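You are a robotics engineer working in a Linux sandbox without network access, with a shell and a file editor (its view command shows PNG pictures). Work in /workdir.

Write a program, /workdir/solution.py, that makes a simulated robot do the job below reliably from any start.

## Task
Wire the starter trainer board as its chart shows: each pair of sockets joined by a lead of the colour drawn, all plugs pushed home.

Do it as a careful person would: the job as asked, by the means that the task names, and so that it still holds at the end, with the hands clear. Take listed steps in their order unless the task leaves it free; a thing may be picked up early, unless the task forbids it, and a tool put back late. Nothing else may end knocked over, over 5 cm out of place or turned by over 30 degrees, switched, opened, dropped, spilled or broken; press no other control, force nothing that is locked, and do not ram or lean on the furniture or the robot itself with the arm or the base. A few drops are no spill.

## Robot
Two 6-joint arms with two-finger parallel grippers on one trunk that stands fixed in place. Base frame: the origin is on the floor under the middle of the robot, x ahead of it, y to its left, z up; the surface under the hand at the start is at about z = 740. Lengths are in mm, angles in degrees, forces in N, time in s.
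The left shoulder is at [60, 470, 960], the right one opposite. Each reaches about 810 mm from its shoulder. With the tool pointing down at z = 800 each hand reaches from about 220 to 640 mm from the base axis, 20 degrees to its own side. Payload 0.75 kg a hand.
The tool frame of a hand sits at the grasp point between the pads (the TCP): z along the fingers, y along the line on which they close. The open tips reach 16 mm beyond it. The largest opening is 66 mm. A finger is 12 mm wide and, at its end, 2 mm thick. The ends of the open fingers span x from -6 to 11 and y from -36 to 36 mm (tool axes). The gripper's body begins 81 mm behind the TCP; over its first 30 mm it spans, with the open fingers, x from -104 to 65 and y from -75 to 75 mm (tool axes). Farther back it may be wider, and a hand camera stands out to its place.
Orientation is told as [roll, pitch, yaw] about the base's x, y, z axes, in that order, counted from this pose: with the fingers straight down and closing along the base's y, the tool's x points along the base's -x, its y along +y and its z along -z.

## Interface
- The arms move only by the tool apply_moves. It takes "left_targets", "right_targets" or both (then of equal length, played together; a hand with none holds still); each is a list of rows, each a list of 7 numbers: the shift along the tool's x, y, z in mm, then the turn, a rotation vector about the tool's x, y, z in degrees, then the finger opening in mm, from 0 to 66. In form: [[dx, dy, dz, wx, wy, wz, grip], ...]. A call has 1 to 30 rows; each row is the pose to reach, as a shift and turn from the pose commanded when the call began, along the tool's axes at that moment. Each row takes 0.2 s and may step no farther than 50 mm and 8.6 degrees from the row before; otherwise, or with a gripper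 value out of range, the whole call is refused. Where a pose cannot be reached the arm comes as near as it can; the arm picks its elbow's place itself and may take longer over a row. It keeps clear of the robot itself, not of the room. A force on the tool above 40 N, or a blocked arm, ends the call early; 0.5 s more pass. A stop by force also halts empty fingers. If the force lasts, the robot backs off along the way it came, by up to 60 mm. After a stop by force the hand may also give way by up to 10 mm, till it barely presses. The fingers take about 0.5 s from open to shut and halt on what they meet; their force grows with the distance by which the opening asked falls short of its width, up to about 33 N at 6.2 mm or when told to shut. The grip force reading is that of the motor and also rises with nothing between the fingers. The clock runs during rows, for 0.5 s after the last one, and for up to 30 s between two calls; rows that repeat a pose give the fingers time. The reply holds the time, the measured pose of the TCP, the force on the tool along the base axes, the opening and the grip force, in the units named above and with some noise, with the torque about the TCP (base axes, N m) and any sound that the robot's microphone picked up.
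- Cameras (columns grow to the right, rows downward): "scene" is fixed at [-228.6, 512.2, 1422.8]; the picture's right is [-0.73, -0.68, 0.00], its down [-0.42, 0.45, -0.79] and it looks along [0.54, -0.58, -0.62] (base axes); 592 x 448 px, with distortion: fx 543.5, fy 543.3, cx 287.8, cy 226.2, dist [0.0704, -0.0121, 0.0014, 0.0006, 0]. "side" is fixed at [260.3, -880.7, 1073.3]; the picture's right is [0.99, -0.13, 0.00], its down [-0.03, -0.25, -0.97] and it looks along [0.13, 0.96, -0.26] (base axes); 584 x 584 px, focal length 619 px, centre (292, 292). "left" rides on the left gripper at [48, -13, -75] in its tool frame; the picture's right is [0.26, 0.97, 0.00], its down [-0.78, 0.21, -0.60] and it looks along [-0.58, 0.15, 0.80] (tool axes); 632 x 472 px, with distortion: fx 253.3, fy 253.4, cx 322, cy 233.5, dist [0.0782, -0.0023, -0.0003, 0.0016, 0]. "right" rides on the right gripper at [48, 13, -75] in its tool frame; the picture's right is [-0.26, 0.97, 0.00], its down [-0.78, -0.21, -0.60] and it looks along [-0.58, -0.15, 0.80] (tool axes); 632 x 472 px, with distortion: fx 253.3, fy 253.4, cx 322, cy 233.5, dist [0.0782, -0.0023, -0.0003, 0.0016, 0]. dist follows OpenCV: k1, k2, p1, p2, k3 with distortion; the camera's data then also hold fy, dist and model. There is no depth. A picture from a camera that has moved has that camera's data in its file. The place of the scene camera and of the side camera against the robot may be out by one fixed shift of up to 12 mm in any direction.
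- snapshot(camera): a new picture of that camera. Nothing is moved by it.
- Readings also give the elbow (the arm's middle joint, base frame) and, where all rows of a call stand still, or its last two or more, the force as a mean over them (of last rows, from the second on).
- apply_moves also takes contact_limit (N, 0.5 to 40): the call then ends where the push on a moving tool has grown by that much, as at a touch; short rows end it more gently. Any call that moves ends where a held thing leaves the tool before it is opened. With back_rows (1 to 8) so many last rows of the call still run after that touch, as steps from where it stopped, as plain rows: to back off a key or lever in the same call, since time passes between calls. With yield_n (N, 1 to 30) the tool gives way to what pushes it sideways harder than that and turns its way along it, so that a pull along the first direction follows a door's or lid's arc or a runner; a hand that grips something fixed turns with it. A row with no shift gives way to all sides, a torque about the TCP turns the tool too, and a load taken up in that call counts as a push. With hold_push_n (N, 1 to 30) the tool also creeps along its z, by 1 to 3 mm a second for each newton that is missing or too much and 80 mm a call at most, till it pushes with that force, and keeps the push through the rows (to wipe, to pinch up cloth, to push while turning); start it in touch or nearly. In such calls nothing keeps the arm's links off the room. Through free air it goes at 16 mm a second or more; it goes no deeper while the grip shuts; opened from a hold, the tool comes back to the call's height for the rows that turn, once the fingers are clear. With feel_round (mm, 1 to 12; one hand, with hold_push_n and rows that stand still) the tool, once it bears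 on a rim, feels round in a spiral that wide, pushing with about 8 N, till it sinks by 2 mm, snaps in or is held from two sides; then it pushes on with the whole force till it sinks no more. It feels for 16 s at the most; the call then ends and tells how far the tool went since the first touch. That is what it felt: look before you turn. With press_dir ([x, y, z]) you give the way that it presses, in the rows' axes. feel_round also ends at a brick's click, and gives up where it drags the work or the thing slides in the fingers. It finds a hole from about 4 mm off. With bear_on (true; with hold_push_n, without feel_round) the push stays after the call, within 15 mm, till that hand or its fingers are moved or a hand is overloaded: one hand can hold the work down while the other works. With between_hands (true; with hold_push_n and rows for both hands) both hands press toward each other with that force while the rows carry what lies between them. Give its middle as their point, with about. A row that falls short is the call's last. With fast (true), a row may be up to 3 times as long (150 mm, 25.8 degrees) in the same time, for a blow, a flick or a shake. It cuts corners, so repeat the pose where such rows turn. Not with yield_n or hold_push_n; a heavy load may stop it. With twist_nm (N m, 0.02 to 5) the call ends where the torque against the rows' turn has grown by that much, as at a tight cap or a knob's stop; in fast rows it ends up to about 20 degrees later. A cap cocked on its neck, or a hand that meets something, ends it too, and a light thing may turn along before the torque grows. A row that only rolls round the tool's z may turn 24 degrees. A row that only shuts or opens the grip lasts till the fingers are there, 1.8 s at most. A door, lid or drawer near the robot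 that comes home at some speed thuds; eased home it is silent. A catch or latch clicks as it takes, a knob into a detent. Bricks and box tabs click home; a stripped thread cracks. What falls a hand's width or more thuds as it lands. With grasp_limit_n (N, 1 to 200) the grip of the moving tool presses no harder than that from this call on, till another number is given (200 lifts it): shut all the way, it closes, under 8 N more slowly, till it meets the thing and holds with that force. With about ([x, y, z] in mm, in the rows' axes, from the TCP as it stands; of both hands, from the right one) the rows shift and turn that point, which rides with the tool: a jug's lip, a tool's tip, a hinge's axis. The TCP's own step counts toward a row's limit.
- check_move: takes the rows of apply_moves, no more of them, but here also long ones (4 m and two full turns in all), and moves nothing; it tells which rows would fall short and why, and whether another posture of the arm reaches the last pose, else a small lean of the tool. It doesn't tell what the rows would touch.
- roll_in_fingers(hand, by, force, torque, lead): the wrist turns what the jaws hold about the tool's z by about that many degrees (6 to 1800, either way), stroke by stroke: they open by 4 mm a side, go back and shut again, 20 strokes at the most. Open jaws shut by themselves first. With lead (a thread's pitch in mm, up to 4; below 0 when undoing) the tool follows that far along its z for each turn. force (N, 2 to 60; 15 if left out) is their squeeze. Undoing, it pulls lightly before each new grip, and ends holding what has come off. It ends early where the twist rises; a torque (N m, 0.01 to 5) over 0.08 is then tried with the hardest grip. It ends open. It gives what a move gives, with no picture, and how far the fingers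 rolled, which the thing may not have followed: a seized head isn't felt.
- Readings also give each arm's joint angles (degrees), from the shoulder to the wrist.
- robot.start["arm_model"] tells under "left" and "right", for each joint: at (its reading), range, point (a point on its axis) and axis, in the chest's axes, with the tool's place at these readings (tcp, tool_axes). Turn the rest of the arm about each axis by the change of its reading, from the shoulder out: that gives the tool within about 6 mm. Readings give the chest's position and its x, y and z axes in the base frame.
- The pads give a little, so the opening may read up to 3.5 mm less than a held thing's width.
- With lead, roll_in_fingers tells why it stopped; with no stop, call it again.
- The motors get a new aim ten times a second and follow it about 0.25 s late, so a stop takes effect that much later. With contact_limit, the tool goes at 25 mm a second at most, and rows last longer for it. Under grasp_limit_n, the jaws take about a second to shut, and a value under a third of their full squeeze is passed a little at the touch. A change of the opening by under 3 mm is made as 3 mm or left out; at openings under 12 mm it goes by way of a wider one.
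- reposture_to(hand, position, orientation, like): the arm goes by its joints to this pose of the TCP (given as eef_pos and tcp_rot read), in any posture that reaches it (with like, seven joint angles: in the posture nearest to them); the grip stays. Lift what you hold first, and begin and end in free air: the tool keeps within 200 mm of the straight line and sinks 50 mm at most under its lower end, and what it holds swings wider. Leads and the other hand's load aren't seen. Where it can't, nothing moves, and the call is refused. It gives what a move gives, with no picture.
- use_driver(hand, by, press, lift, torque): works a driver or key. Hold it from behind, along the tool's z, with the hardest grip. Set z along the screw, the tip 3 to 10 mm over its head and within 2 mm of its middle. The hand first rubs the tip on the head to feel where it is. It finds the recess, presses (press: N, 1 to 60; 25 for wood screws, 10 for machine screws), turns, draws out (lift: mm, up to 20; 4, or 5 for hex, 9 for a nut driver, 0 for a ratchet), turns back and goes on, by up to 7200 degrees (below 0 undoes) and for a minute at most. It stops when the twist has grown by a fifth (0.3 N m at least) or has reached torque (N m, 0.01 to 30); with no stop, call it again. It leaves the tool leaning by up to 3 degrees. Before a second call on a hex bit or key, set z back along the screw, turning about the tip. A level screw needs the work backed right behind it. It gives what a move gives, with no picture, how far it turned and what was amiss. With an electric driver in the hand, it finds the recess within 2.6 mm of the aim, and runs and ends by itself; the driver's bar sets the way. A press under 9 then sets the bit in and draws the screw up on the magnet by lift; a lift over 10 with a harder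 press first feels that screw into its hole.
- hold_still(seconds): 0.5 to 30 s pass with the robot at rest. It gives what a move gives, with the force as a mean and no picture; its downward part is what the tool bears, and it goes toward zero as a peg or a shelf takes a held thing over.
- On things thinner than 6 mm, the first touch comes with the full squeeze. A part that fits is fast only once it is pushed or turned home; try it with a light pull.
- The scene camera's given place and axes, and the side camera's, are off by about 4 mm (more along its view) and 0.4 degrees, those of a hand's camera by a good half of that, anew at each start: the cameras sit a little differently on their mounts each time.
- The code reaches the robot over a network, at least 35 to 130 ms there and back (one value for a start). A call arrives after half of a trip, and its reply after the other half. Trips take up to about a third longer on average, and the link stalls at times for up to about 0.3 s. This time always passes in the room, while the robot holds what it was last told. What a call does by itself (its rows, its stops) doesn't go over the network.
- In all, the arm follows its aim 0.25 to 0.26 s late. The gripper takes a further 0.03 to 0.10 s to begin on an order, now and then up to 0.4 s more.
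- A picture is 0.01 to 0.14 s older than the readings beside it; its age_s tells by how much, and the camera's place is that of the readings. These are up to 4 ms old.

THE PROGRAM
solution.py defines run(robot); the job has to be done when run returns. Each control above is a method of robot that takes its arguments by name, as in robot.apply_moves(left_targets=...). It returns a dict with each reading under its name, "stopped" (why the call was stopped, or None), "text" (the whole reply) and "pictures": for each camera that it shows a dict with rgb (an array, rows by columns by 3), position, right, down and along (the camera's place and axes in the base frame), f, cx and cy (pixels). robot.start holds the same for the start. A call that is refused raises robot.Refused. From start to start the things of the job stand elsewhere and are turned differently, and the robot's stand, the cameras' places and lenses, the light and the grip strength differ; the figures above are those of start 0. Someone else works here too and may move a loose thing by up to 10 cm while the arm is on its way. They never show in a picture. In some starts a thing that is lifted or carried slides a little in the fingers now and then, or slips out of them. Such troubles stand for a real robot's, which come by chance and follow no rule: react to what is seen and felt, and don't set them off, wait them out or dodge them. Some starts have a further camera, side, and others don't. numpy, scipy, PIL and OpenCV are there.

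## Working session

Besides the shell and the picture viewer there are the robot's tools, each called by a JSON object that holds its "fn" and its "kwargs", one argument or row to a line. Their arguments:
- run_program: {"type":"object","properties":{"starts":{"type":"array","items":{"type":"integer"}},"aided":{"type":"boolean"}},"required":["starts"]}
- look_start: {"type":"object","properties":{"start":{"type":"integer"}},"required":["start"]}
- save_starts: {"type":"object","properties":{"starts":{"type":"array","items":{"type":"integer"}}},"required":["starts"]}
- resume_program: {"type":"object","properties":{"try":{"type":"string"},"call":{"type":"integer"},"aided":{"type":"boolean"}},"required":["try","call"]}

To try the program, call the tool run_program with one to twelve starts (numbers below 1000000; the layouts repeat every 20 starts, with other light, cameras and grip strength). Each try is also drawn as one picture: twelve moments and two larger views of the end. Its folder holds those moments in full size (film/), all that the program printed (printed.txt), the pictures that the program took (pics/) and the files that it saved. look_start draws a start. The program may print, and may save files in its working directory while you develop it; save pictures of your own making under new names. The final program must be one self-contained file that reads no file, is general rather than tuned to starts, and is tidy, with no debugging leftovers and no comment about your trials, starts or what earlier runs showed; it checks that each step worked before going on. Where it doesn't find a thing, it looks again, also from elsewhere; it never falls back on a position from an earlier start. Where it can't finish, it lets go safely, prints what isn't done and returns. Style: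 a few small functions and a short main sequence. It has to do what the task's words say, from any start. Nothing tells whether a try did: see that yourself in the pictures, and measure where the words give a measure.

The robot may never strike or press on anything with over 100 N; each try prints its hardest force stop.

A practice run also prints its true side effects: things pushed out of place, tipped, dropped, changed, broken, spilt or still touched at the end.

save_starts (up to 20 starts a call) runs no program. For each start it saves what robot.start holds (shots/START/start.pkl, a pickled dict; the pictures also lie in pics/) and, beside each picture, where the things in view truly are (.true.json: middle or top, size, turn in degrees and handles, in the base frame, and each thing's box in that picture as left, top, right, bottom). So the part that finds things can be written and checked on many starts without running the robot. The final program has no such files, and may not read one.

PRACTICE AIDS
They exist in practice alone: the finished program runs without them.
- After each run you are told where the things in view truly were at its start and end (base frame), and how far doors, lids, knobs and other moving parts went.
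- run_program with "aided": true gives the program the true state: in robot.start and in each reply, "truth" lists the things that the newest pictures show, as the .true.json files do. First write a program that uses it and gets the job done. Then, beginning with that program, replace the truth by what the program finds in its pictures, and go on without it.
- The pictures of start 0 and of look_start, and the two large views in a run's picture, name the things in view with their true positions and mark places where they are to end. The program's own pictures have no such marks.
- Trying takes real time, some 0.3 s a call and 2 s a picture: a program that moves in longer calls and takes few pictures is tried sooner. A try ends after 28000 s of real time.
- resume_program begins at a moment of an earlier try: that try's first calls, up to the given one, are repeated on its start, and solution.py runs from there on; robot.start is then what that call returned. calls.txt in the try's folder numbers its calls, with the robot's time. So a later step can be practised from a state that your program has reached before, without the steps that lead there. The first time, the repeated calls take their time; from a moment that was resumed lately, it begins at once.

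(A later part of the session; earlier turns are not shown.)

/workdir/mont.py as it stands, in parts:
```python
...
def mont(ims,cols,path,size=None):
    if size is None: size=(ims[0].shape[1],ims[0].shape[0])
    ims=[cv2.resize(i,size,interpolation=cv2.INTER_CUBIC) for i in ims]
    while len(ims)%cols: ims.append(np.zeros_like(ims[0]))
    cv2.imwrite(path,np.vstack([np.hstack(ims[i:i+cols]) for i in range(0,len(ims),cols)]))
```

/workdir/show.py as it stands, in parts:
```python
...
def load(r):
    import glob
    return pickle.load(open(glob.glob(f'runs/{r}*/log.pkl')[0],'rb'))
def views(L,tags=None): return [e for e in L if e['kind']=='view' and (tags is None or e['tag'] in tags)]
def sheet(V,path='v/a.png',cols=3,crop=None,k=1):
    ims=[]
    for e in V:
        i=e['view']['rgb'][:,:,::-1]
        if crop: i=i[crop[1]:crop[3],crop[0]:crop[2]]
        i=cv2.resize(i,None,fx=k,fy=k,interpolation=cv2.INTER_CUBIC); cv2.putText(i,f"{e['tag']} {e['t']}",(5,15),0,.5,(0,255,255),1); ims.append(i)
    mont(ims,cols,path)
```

View /workdir/v/a.png

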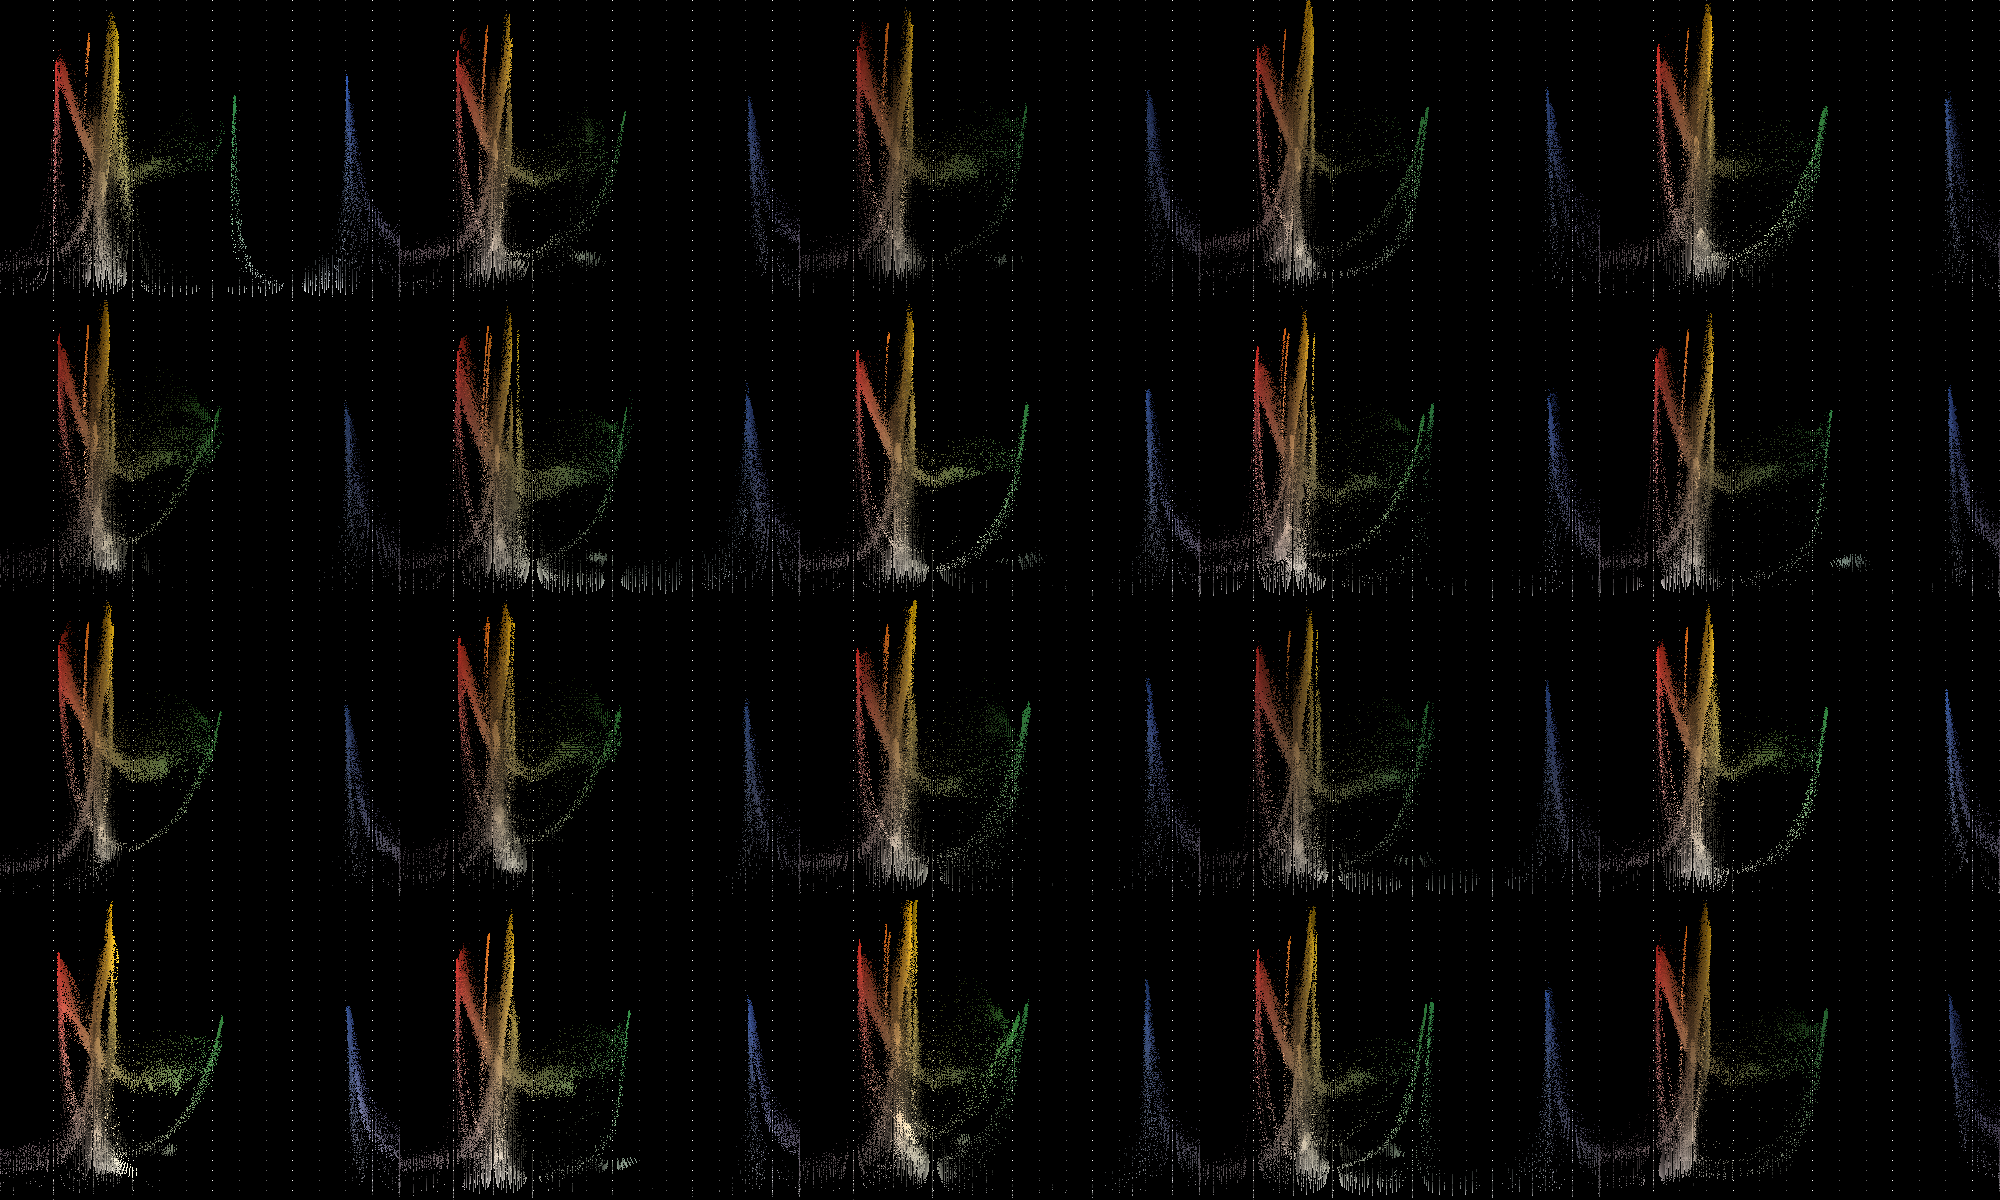

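View /workdir/v/b.png

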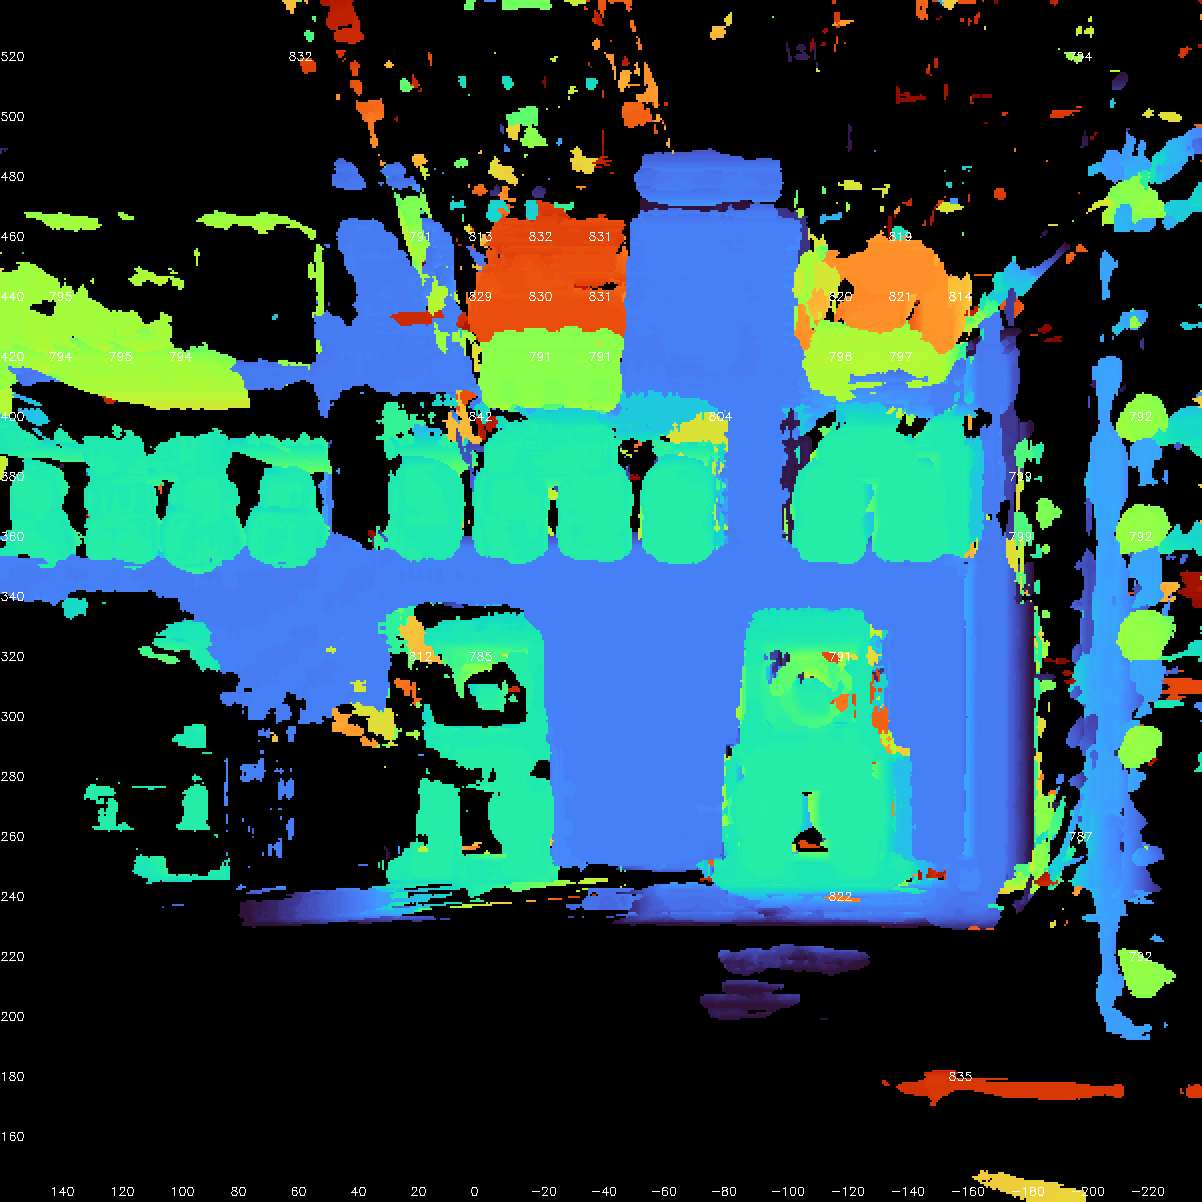

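```bash
cd /workdir; ls; ls src runs v; cat src/core.py
```

```text
ba.py
ba2.py
ba3.py
cam.py
kin.py
mont.py
obs.pkl
pics
runs
shots
show.py
solution.py
src
start0
t1.py
t2.py
t3.py
t4.py
v
runs:
002_start0
003_start0
004_start0
005_start0
006_start0
007_start0

src:
core.py
e1.py
e2.py
e3.py

v:
a.png
b.png
left.png
right.png
sc0.png
sc12.png
sc18.png
sc6.png
import copy, pickle, time
import cv2
import numpy as np
from scipy import ndimage
from scipy.optimize import least_squares
from scipy.spatial.transform import Rotation

np.set_printoptions(precision=2, suppress=True, linewidth=200)
UP = np.array([0., 0., 1.])
DOWN_POSE = np.diag([-1., 1., -1.])
JOINTS = [0, 1, 3, 4, 5, 6]
NAMES = '+A +B 0A 0B 97 98 95 96 A1 A2 X2 X1 2 1 3 4'.split()
LAYOUT = np.array([[52., y, 0] for y in (148, 120, 92, 64, 18, -10, -38, -66, -116, -144)]
                  + [[-52., y, 0] for y in (125, 95, 15, -15, -95, -125)])
LOG = []


def turn(degrees):
    return cv2.Rodrigues(np.radians(np.asarray(degrees, float)))[0]


def turn_of(R):
    return Rotation.from_matrix(R).as_rotvec(degrees=True)


def unit(v):
    return v / np.linalg.norm(v, axis=-1, keepdims=True)


def nearest_rotation(columns):
    U, _, V = np.linalg.svd(np.array(columns, float).T)
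    return U @ V


class View:
    def __init__(self, picture):
        self.rgb = picture['rgb']
        self.pos = np.array(picture['position'], float)
        self.R = nearest_rotation([picture['right'], picture['down'], picture['along']])
        self.K = np.array([[picture['f'], 0, picture['cx']], [0, picture.get('fy', picture['f']), picture['cy']], [0, 0, 1.]])
        self.dist = np.array(picture.get('dist', np.zeros(5)), float)

    def placed(self, pos, R):
        view = copy.copy(self)
        view.pos, view.R = pos, R
        return view

    def pixels(self, points):
        q = (np.asarray(points, float) - self.pos) @ self.R
        depth = np.maximum(q[..., 2], 1.)
        x, y = np.clip(q[..., 0] / depth, -3, 3), np.clip(q[..., 1] / depth, -3, 3)
        r = x * x + y * y
        k1, k2, p1, p2, k3 = self.dist
        g = 1 + r * (k1 + r * (k2 + r * k3))
        return np.stack([self.K[0, 0] * (x * g + 2 * p1 * x * y + p2 * (r + 2 * x * x)) + self.K[0, 2],
                         self.K[1, 1] * (y * g + p1 * (r + 2 * y * y) + 2 * p2 * x * y) + self.K[1, 2]], -1)

    def rays(self, pixels):
        n = cv2.undistortPoints(np.array(pixels, float).reshape(-1, 1, 2), self.K, self.dist).reshape(-1, 2)
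        return unit(np.c_[n, np.ones(len(n))] @ self.R.T)

    def on_level(self, pixels, z):
        rays = self.rays(pixels)
        return self.pos + rays * ((z - self.pos[2]) / rays[:, 2])[:, None]

    def sees(self, points, margin=8):
        uv = self.pixels(points)
        size = np.array(self.rgb.shape[1::-1])
        return np.all((uv > margin) & (uv < size - margin), -1) & ((points - self.pos) @ self.R[:, 2] > 20)

    def plan(self, centre, half, scale, image=None):
        steps = np.arange(-round(half * scale), round(half * scale) + 1) / scale
        X, Y = np.meshgrid(steps, steps, indexing='ij')
        uv = self.pixels(centre + np.stack([X, Y, 0 * X], -1)).astype(np.float32)
        return cv2.remap(self.rgb if image is None else image, uv[..., 0], uv[..., 1], cv2.INTER_LINEAR)


def ring_scores(view, centre, reach, scale, outer, size):
    steps = np.arange(-round(size * scale), round(size * scale) + 1) / scale
    r = np.hypot(*np.meshgrid(steps, steps))
    ring = np.clip((outer - r) * scale + .5, 0, 1) * np.clip((r - 2.2) * scale + .5, 0, 1)
    ring = cv2.GaussianBlur(ring.astype(np.float32), (0, 0), .5 * scale)
    plan = view.plan(centre, reach + size, scale).max(2).astype(np.float32)
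    return cv2.matchTemplate(plan, ring, cv2.TM_CCOEFF_NORMED)


def find_rings(view, centre, reach, scale=3, outer=7, size=9, least=.75):
    m = ring_scores(view, centre, reach, scale, outer, size)
    peaks = (m == ndimage.maximum_filter(m, 4 * scale + 1)) & (m > least)
    found = []
    for i, j in np.argwhere(peaks[1:-1, 1:-1]) + 1:
        di = (m[i - 1, j] - m[i + 1, j]) / min(2 * (m[i - 1, j] - 2 * m[i, j] + m[i + 1, j]), -1e-6)
        dj = (m[i, j - 1] - m[i, j + 1]) / min(2 * (m[i, j - 1] - 2 * m[i, j] + m[i, j + 1]), -1e-6)
        found.append((m[i, j], centre + (np.array([i + di, j + dj, len(m) // 2]) - len(m) // 2) / scale))
    return np.array([p for _, p in sorted(found, key=lambda f: -f[0])]).reshape(-1, 3)


def find_plug_tops(view, centre, reach, least=.8):
    return find_rings(view, centre, reach, 4, 99, 4, least)


def match_layout(rings):
    found, model = rings[:, 0] + 1j * rings[:, 1], LAYOUT[:, 0] + 1j * LAYOUT[:, 1]
    a, b = np.triu_indices(len(found), 1)
    c, d = np.nonzero(np.abs(model[:, None] - model) > 90)
    gain = (found[a] - found[b])[:, None] / (model[c] - model[d])
    i, j = np.nonzero(np.abs(np.abs(gain) - 1) < .15)
    if not len(i):
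        return [], []
    placed = found[a[i], None] + gain[i, j, None] * (model - model[c[j], None])
    gaps = np.abs(placed[:, :, None] - found)
    best = gaps[np.clip(1 - gaps.min(2) / 10, 0, 1).sum(1).argmax()]
    sockets = np.nonzero(best.min(1) < 8)[0]
    return sockets, best.argmin(1)[sockets]


class Arm:
    def __init__(self, robot, side):
        self.robot, self.side = robot, side
        self.sign = s = 1 if side == 'left' else -1
        start = robot.start
        model, chest = start['arm_model'][side], np.array(start['chest position'])
        self.q0 = np.array(model['at'])[JOINTS]
        self.points = np.array(model['point'])[JOINTS] + chest
        self.axes = unit(np.array(model['axis'])[JOINTS])
        self.tcp0, self.R0 = np.array(model['tcp']) + chest, nearest_rotation(model['tool_axes'])
        self.mount_R = nearest_rotation([[.256 * s, .9667, 0], [-.776, .2055 * s, -.5963], [-.5765, .1527 * s, .8027]])
        self.mount_p = np.array([47.7, -12.63 * s, -74.75])
        self.errors = np.zeros(15)
        self.lag = np.array([[-.22, -1.5, -.42, -.05, -.3, -.45], [.18, .6, .45, .25, .28, -.02]])
        self.grip = 66.
        self.q = self.q0.copy()
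        self.bias = np.zeros(3)
        self.bias = self.tool_of(View(start['pictures'][side]))[0] - self.read_pose(start)[0]
        self.aim = self.read_pose(start)
        self.note(start)

    def chain(self, q):
        R, t, axes, points = np.eye(3), np.zeros(3), [], []
        for axis, point, angle in zip(self.axes, self.points, q - self.q0):
            axes.append(R @ axis)
            points.append(R @ point + t)
            R = R @ turn(axis * angle)
            t = points[-1] - R @ point
        p, axes = R @ self.tcp0 + t, np.array(axes)
        return p, R @ self.R0, np.vstack([np.radians(np.cross(axes, p - np.array(points))).T, axes.T])

    def true_chain(self, q, errors=None):
        e = self.errors if errors is None else errors
        sag = np.zeros(6)
        sag[[1, 2, 4]] = e[12:] * (self.chain(q)[2][2, [1, 2, 4]] / 7)
        return self.chain(q + e[:6] + sag)

    def joints_for(self, p, R, q, chain):
        q = q.copy()
        for _ in range(30):
            here, facing, J = chain(q)
            miss = np.r_[p - here, turn_of(R @ facing.T)]
            if np.abs(miss).max() < .003:
                return q
            step = np.linalg.solve(J, miss)
            q += step * min(1, 15 / np.abs(step).max())
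        return None

    def read_pose(self, reply):
        R = Rotation.from_euler('xyz', reply[self.side + '_tcp_rot'], degrees=True).as_matrix() @ DOWN_POSE
        return np.array(reply[self.side + '_eef_pos']) + self.bias, R

    def tool_of(self, view):
        R = view.R @ self.mount_R.T
        return view.pos - R @ self.mount_p, R

    def note(self, reply):
        self.reply = reply
        q = np.array(reply[self.side + '_joint angles'])[JOINTS]
        exact = self.joints_for(*self.read_pose(reply), q, self.chain)
        self.q = q if exact is None else exact
        self.width = reply[self.side + '_width']

    @property
    def pose(self):
        return self.true_chain(self.q)[:2]

    def camera(self, view, errors=None):
        e = self.errors if errors is None else errors
        p, R, _ = self.true_chain(view.q, e)
        return view.placed(p + R @ (self.mount_p + e[6:9]), R @ turn(e[9:12]) @ self.mount_R)

    def look(self, tag=''):
        picture = self.robot.snapshot(camera=self.side)['pictures'][self.side]
        view = View(picture)
        view.q = self.q = self.joints_for(*self.tool_of(view), self.q, self.chain)
        view = self.camera(view)
        LOG.append(dict(kind='view', tag=tag, side=self.side, view=view.__dict__, pose=self.pose, width=self.width, errors=self.errors.copy(), t=self.reply['time_s']))
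        return view

    def play(self, aims, grips, **options):
        p0, R0 = self.aim
        rows, last = [], np.zeros(6)
        for q, grip in zip(aims, grips):
            p, R, _ = self.chain(q)
            row = np.r_[R0.T @ (p - p0), turn_of(R0.T @ R)]
            rows.append([*map(float, row), float(grip)])
        reply = self.robot.apply_moves(**{self.side + '_targets': rows}, **options)
        self.aim, self.q_aim, self.grip = (p, R), aims[-1], grips[-1]
        self.note(reply)
        LOG.append(dict(kind='move', side=self.side, aims=np.array(aims), q=self.q, reply={k: v for k, v in reply.items() if k != 'pictures'}))
        if reply['stopped'] or 'out of reach' in reply['text']:
            print('STOPPED', reply['text'])
        return reply

    def path(self, poses, speed):
        (p0, R0), q, out = self.pose, self.q, []
        for p1, R1 in poses:
            w = turn_of(R1 @ R0.T)
            n = int(max(np.linalg.norm(p1 - p0) / speed, np.linalg.norm(w) / 6.5)) + 1
            for k in range(1, n + 1):
                q = self.joints_for(p0 + (p1 - p0) * k / n, turn(w * k / n) @ R0, q, self.true_chain)
                out.append(q)
            p0, R0 = p1, R1
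        return out

    def move(self, *poses, grip=None, speed=22, rest=1, extra=0):
        path = self.path(poses, speed)
        aims, here = [], self.q
        way = np.zeros(6)
        for q in path:
            moves = np.abs(q - here) > .04
            way = np.where(moves, np.sign(q - here), way)
            here = np.where(moves, q, here)
            aims.append(q + self.lag.mean(0) + way * (self.lag[1] - self.lag[0]) / 2 + extra)
        aims += aims[-1:] * rest
        grip = self.grip if grip is None else grip
        before = self.q
        for k in range(0, len(aims), 30):
            self.play(aims[k:k + 30], [grip] * len(aims[k:k + 30]))
        self.way, self.travel = way, self.q - before
        return self.q - path[-1]

    def learn_friction(self):
        for j in np.nonzero(self.way * self.travel > .25)[0]:
            k = int(self.way[j] > 0)
            self.lag[k, j] += .3 * np.clip(self.q_aim[j] - self.q[j] - self.lag[k, j], -.5, .5)


def hand_axes(azimuth, lean):
    """Tool axes with the camera toward the azimuth and the hand leaning over to that side."""
    return turn([0, 0, azimuth - 180]) @ turn([0, -lean, 0]) @ DOWN_POSE


class Bench:
    def __init__(self, robot):
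        self.arms = {side: Arm(robot, side) for side in ('left', 'right')}
        self.board = None
        self.plugs = np.array([[219 + 36 * i, s * 220, 792.] for s in (1, -1) for i in range(8)])
        self.sights = {side: [] for side in self.arms}

    def sockets(self, board=None):
        board = self.board if board is None else board
        return LAYOUT @ turn([0, 0, board[3]]).T + board[:3]

    def marks(self, board=None):
        return np.vstack([self.sockets(board), self.plugs])

    def calibrate(self, arm):
        sights = self.sights[arm.side][-25:]
        spread = np.r_[1, 1, 1, 2, 3, 4, 2, 2, 2, .25, .25, .25, .7, .7, .7] * 4
        def misses(e):
            return np.concatenate([(arm.camera(v, e).pixels(self.marks()[i]) - uv).ravel() for v, i, uv in sights] + [e / spread])
        fit = least_squares(misses, arm.errors, loss='soft_l1', f_scale=.5, max_nfev=12)
        arm.errors = fit.x
        print('cal', arm.side, arm.errors, np.percentile(np.abs(fit.fun), [50, 90]))

    def sight(self, arm, view, reach=4, skip=()):
        ids, uv = [], []
        for i, mark in enumerate(self.marks()):
            if i in skip or not view.sees(mark) or np.linalg.norm(mark - view.pos) > 330:
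                continue
            found = find_rings(view, mark, reach) if i < 16 else find_plug_tops(view, mark, reach)
            if len(found):
                ids.append(i)
                uv.append(view.pixels(found[0]))
        if ids:
            self.sights[arm.side].append((view, np.array(ids), np.array(uv)))
            print('sight', ids, np.mean([view.on_level(u, self.marks()[i, 2])[0] - self.marks()[i] for i, u in zip(ids, uv)], 0))
        return ids

    def survey(self, arm):
        s = arm.sign
        for p, az, lean in [([330, 40, 990], 180, -15), ([300, 100, 930], 135, -5), ([290, 170, 900], 100, 15), ([300, 60, 920], 180, 15), ([340, 90, 910], 235, 0)]:
            arm.move((np.array(p) * [1, s, 1], hand_axes(az * s, lean)), rest=2)
            arm.learn_friction()
            view = arm.look('survey')
            if len(self.sights[arm.side]) < 3:
                rings = find_rings(view, np.array([330, 0, 778.]), 230, 2)
                i, j = match_layout(rings)
                print('match', len(rings), len(i))
                if len(i) >= 6:
                    self.sights[arm.side].append((view, i, view.pixels(rings[j])))
                    self.calibrate(arm)
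                    self.sights[arm.side].pop()
            self.sight(arm, arm.camera(view), 5)
            self.calibrate(arm)
```

```bash
cd /workdir; cat src/e3.py; cat show.py; cat mont.py; cat runs/007/printed.txt | head -80
```

```text
def settle(arm, p, R, tol=.6, tries=5, **kw):
    for k in range(tries):
        arm.move((p, R), **kw)
        arm.learn_friction()
        miss = arm.pose[0] - p
        if np.linalg.norm(miss) < tol:
            break
    print('  settle', k, miss, turn_of(arm.pose[1] @ R.T))

def extra_text(r):
    return [l for l in r['text'].split('\n') if not l.startswith(('left_','right_','chest','time')) and 'joints allow' not in l]

def resync(arm):
    r = arm.reply
    arm.note(arm.robot.reposture_to(hand=arm.side, position=r[arm.side + '_eef_pos'], orientation=r[arm.side + '_tcp_rot']))
    arm.aim = arm.read_pose(r)
    print('resync', arm.read_pose(arm.reply)[0] - arm.aim[0], extra_text(arm.reply))

def main(robot):
    b = Bench(robot)
    b.board = np.array([322, 0, 778, 0.])
    L, Rr = b.arms['left'], b.arms['right']
    L.move((np.array([300, 330, 1000.]), hand_axes(180, 0)))
    arm = Rr
    b.survey(arm)
    skip = []
    for pi, sock, az, lean in [(28, 'A1', -135, 15)]:
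        top = b.plugs[pi - 16]
        R = hand_axes(az, lean)
        g = top + UP * 0
        arm.move((g + UP * 70, R), (g + UP * 28, R), grip=24)
        v = arm.look('pre'); b.sight(arm, v, skip=skip); b.calibrate(arm)
        settle(arm, g, R, speed=8)
        arm.play([arm.q_aim] * 2, [0, 0])
        arm.look('closed')
        p, R = arm.pose
        tip = R.T @ (top - UP * 46 - p)
        arm.move((p + UP * 40, R), speed=8)
        arm.look('lifted')
        skip.append(pi)
        s = b.sockets()[NAMES.index(sock)]
        at = s - R @ tip
        arm.move((at + UP * 55, R), (at + UP * 15, R))
        v = arm.look('over'); b.sight(arm, v, skip=skip); b.calibrate(arm)
        def show(tag):
            print(tag, arm.pose[0] - at, turn_of(arm.pose[1] @ R.T), arm.reply['right_force'], arm.reply['right_wrist_torque'], arm.q_aim - arm.q, extra_text(arm.reply))
        for method in 'AEBCD':
            settle(arm, at + UP * 3, R, speed=8)
            arm.look('near' + method)
            arm.move((at - UP * 4, R), speed=4)
            show('in')
            if method in 'AE':
                K = np.array([1.2, 4, 4, 1, 1.5, 1]) if method == 'A' else np.array([1.2, 4, 2.5, 1, 1.5, 1])
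                for F in (4, 8, 12, 16, 20, 24, 28):
                    J = arm.true_chain(arm.q)[2]
                    z = arm.pose[0][2] - at[2]
                    arm.move((at + UP * (z - 1.5), R), speed=5, extra=-np.degrees(J[2]) / 1000 * F / K)
                    show('F%d' % F)
                arm.look('push' + method)
            else:
                opt = dict(hold_push_n=25, press_dir=[float(v) for v in arm.aim[1].T @ -UP])
                if method == 'C': opt['yield_n'] = 2
                if method == 'D': opt['feel_round'] = 3
                arm.play([arm.q_aim] * 15, [0] * 15, **opt)
                show(method)
                arm.look('push' + method)
                resync(arm)
            arm.move(arm.pose)
            show('relaxed')
            arm.look('relaxed' + method)
            p = arm.pose[0]
            for F in (4, 8, 12, 16, 20, 24):
                J = arm.true_chain(arm.q)[2]
                z = arm.pose[0][2] - at[2]
                if z > -3: break
                arm.move((p * [1, 1, 0] + UP * (at[2] + z + 1.5), R), speed=5, extra=np.degrees(J[2]) / 1000 * F / np.array([1.2, 4, 4, 1, 1.5, 1]))
                show('pull%d' % F)
            arm.move((at + UP * 10, R), speed=8)

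def run(robot):
    try:
        main(robot)
    finally:
        pickle.dump(LOG, open('log.pkl', 'wb'))
import pickle,sys,numpy as np,cv2
from mont import mont
np.set_printoptions(precision=2, suppress=True, linewidth=200)
def load(r):
    import glob
    return pickle.load(open(glob.glob(f'runs/{r}*/log.pkl')[0],'rb'))
def views(L,tags=None): return [e for e in L if e['kind']=='view' and (tags is None or e['tag'] in tags)]
def sheet(V,path='v/a.png',cols=3,crop=None,k=1):
    ims=[]
    for e in V:
        i=e['view']['rgb'][:,:,::-1]
        if crop: i=i[crop[1]:crop[3],crop[0]:crop[2]]
        i=cv2.resize(i,None,fx=k,fy=k,interpolation=cv2.INTER_CUBIC); cv2.putText(i,f"{e['tag']} {e['t']}",(5,15),0,.5,(0,255,255),1); ims.append(i)
    mont(ims,cols,path)
import cv2,numpy as np,sys
def mont(ims,cols,path,size=None):
    if size is None: size=(ims[0].shape[1],ims[0].shape[0])
    ims=[cv2.resize(i,size,interpolation=cv2.INTER_CUBIC) for i in ims]
    while len(ims)%cols: ims.append(np.zeros_like(ims[0]))
    cv2.imwrite(path,np.vstack([np.hstack(ims[i:i+cols]) for i in range(0,len(ims),cols)]))cat: runs/007/printed.txt: No such file or directory
```

View /workdir/start0/pics/000_scene.png

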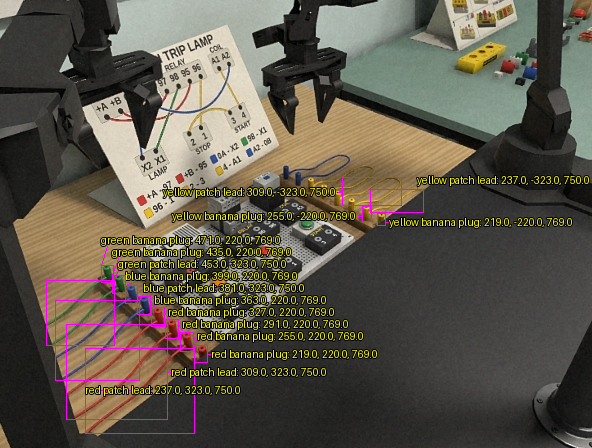

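```bash
cd /workdir; cat runs/007*/printed.txt | cut -c1-250 | head -70; python -c "
from show import *
L=load('007'); V=views(L); print([(e['tag'],e['t']) for e in V]); sheet(V[:9],'v/a.png',3)
import pickle
ims=[]
for s in range(20):
    st=pickle.load(open(f'shots/{s}/start.pkl','rb'))
    i=st['pictures']['scene']['rgb'][:,:,::-1].copy(); cv2.putText(i,str(s),(5,25),0,.8,(0,255,255),2); ims.append(i)
    print(s, list(st['pictures']), st['left_eef_pos'], st['right_eef_pos'], st['pictures']['scene']['position'], st['chest position'])
mont(ims[:12],4,'v/b.png',(480,363))
"
```

```text
match 16 15
cal right [-0.61 -0.14  0.02  0.84 -0.31  1.64  0.12  0.05  0.02 -0.84  0.65  1.56  0.18 -0.02 -0.02] [0.86 2.64]
sight [4, 5, 6, 7, 8, 11, 12, 13, 14, 15] [1.31 0.18 0.  ]
cal right [-0.11 -0.19  0.06  1.15 -0.52  5.5   0.4   0.28 -0.01  0.   -0.02 -0.21  0.14 -0.01 -0.01] [0.02 0.06]
match 13 12
cal right [-0.16 -1.02  0.38  1.16 -0.73  5.14  1.22  0.58 -0.52 -0.08 -0.15  0.01 -0.4  -0.12 -0.01] [0.04 0.15]
sight [3, 4, 5, 6, 7, 8, 9, 13, 14, 15, 26, 27, 28, 29, 30, 31] [-0.04  0.04  0.  ]
cal right [-0.18 -1.05  0.31  1.15 -0.67  5.15  1.37  0.87 -0.55 -0.06 -0.13  0.01 -0.47 -0.1  -0.02] [0.04 0.16]
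match 16 16
cal right [-0.14 -0.84  0.2   1.11 -0.69  5.16  2.13  0.61 -0.95 -0.09 -0.24  0.02 -0.39 -0.14  0.28] [0.05 0.14]
sight [4, 5, 6, 7, 8, 9, 12, 13, 14, 15, 27, 28, 29, 30, 31] [-0.1   0.02  0.  ]
cal right [-0.14 -0.89  0.28  1.11 -0.76  5.17  1.69  0.69 -1.37 -0.07 -0.15  0.01 -0.43 -0.12  0.35] [0.06 0.15]
sight [0, 1, 2, 3, 4, 5, 6, 7, 8, 9, 14, 15, 25, 26, 27, 28, 29] [ 0.1  -0.71  0.  ]
cal right [-0.08 -0.35  0.76  1.07 -0.64  5.31  2.38  0.66 -2.23 -0.04 -0.24  0.02 -0.19  0.94 -0.32] [0.08 0.22]
sight [6, 7, 8, 9, 14, 15, 24, 27, 28, 29] [-0.32 -0.35  0.  ]
cal right [-0.09 -0.46  0.53  1.05 -0.61  5.3   2.32  0.73 -2.18 -0.07 -0.19  0.01 -0.29  0.66 -0.22] [0.09 0.25]
sight [27, 28] [0.08 0.38 0.  ]
cal right [-0.1  -0.39  0.6   1.07 -0.58  5.27  2.5   0.57 -2.25 -0.11 -0.23  0.02 -0.27  0.83 -0.35] [0.1  0.28]
  settle 4 [-0.13  2.08  1.68] [ 0.45  0.03 -0.07]
sight [1, 5, 6, 7, 8, 9, 30, 31] [0.06 0.08 0.  ]
cal right [-0.1  -0.38  0.55  1.06 -0.56  5.28  2.56  0.55 -2.2  -0.11 -0.24  0.02 -0.28  0.8  -0.32] [0.11 0.28]
  settle 4 [-0.56  0.14 -0.34] [-0.03  0.09 -0.22]
in [ 0.07  0.48 -3.37] [ 0.11 -0.04 -0.14] [0.4, 2.2, 4.7] [-0.2, 0.23, -0.02] [-0.07  0.83  0.27  0.02 -0.15  0.03] []
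F4 [ 0.39  0.46 -5.67] [ 0.19 -0.11 -0.04] [3.1, 2.7, 8.0] [-0.22, 0.1, -0.01] [-0.02  1.15  0.47  0.06  0.34 -0.23] []
F8 [ -0.33  -0.08 -10.31] [-0.05  0.08 -0.05] [-0.4, -0.6, 7.9] [0.19, -0.25, 0.04] [-0.06  1.36  0.49  0.03  0.64 -0.08] []
F12 [ -0.    -0.31 -12.91] [ 0.1  -0.05  0.04] [3.4, 4.5, 17.3] [-0.32, 0.16, 0.0] [ 0.01  2.14  0.91  0.05  0.6  -0.09] []
F16 [ -0.22  -0.22 -14.53] [-0.05 -0.06  0.01] [-1.4, -2.2, 18.1] [0.15, -0.08, -0.03] [0.09 2.7  0.78 0.19 0.62 0.09] []
F20 [  0.1   -0.23 -16.33] [-0.    0.15  0.16] [0.6, 1.1, 22.5] [-0.32, 0.15, 0.02] [ 0.07  3.09  1.2  -0.09  0.44  0.27] ['heard: snap']
F24 [  0.2   -0.44 -16.73] [ 0.07  0.09 -0.24] [5.1, 4.7, 27.5] [-0.15, 0.2, -0.05] [ 0.2   3.78  1.91 -0.07  0.51  0.13] []
F28 [ -0.19  -0.45 -17.23] [ 0.09 -0.06  0.13] [6.5, 7.0, 30.7] [-0.26, 0.16, 0.0] [ 0.16  4.32  1.76 -0.03  0.87  0.04] []
Traceback (most recent call last):
  File "solution.py", line 386, in run
    main(robot)
    ~~~~^^^^^^^
  File "solution.py", line 372, in main
    arm.move(arm.pose)
    ~~~~~~~~^^^^^^^^^^
  File "solution.py", line 236, in move
    self.play(aims[k:k + 30], [grip] * len(aims[k:k + 30]))
    ~~~~~~~~~^^^^^^^^^^^^^^^^^^^^^^^^^^^^^^^^^^^^^^^^^^^^^^
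  File "solution.py", line 204, in play
    reply = self.robot.apply_moves(**{self.side + '_targets': rows}, **options)
Refused: row 1 steps farther than a row can; nothing moved
[('survey', 4.0), ('survey', 7.0), ('survey', 9.7), ('survey', 13.7), ('survey', 16.8), ('pre', 21.4), ('closed', 28.2), ('lifted', 30.2), ('over', 32.7), ('nearA', 37.9), ('pushA', 46.0)]
0 ['scene', 'right', 'left', 'side'] [359.9, 213.7, 1065.4] [332.4, -122.8, 990.8] [-228.6  512.2 1422.8] [-0.1, 0.1, 960.0]
1 ['scene', 'right', 'left', 'side'] [292.0, 200.8, 1117.9] [268.4, -109.3, 1067.2] [ 222.  -871.4 1099.7] [-0.1, -0.0, 960.1]
2 ['scene', 'right', 'left', 'side'] [365.1, 205.2, 1033.4] [269.3, -107.3, 1062.8] [ 126.1 -835.  1188.2] [0.0, -0.0, 960.0]
3 ['scene', 'right', 'left', 'side'] [261.7, 125.4, 1091.2] [339.0, -101.5, 990.3] [ 196.9 -839.9 1177. ] [0.0, 0.2, 960.1]
4 ['scene', 'right', 'left', 'side'] [294.5, 196.9, 1094.2] [337.5, -105.7, 990.2] [  37.9  784.  1256.7] [-0.0, 0.1, 960.0]
5 ['scene', 'right', 'left', 'side'] [353.2, 225.0, 1039.0] [346.1, -75.5, 1015.2] [ 570.5 -704.8 1378.9] [0.1, -0.0, 959.9]
6 ['scene', 'right', 'left', 'side'] [346.1, 235.4, 1061.7] [280.9, -71.8, 1070.4] [ 130.3  895.  1152.8] [0.1, -0.1, 960.3]
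7 ['scene', 'right', 'left', 'side'] [362.4, 209.5, 1028.8] [341.7, -89.6, 990.0] [  68.5  742.3 1372.3] [0.1, -0.2, 959.9]
8 ['scene', 'right', 'left', 'side'] [320.1, 153.0, 1057.4] [334.4, -115.9, 1012.6] [ 223.4  827.  1170.3] [-0.2, -0.2, 960.0]
9 ['scene', 'right', 'left', 'side'] [348.0, 233.4, 1072.7] [280.3, -75.2, 1069.4] [ 265.4 -694.3 1500.5] [0.1, 0.1, 960.1]
10 ['scene', 'right', 'left', 'side'] [359.5, 213.3, 1018.3] [343.9, -87.3, 1034.2] [ 136.4  773.6 1396.3] [0.1, 0.0, 960.0]
11 ['scene', 'right', 'left', 'side'] [371.6, 191.5, 1014.6] [332.2, -122.1, 1032.5] [  33.7  801.6 1280.6] [0.0, -0.1, 960.0]
12 ['scene', 'right', 'left', 'side'] [264.6, 120.0, 1084.2] [333.5, -118.0, 1028.1] [ 189.7 -856.7 1157.5] [-0.0, 0.1, 960.0]
13 ['scene', 'right', 'left', 'side'] [374.3, 186.5, 991.0] [330.2, -127.2, 1050.7] [ 162.6 -762.3 1377.5] [-0.2, -0.1, 960.0]
14 ['scene', 'right', 'left', 'side'] [372.0, 190.9, 1029.1] [340.1, -97.5, 990.0] [ 281.1 -861.4 1159.6] [0.1, -0.0, 959.9]
15 ['scene', 'right', 'left', 'side'] [382.2, 168.9, 990.0] [333.4, -118.2, 990.2] [ 231.7 -844.5 1207. ] [0.2, 0.0, 959.7]
16 ['scene', 'right', 'left', 'side'] [347.6, 233.1, 1064.7] [284.0, -57.9, 1070.4] [ 348.5 -795.6 1357.2] [0.1, -0.1, 960.1]
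17 ['scene', 'right', 'left', 'side'] [314.5, 164.2, 1098.4] [339.0, -100.0, 1017.9] [ 185.9  878.7 1194.7] [-0.0, 0.0, 960.3]
18 ['scene', 'right', 'left', 'side'] [314.2, 164.1, 1096.7] [335.9, -109.7, 1022.8] [  48.6  841.3 1260. ] [0.1, 0.1, 960.0]
19 ['scene', 'right', 'left', 'side'] [323.5, 144.8, 1029.8] [344.0, -83.6, 1042.5] [  76.8 -755.5 1359.9] [0.1, -0.0, 960.1]
```

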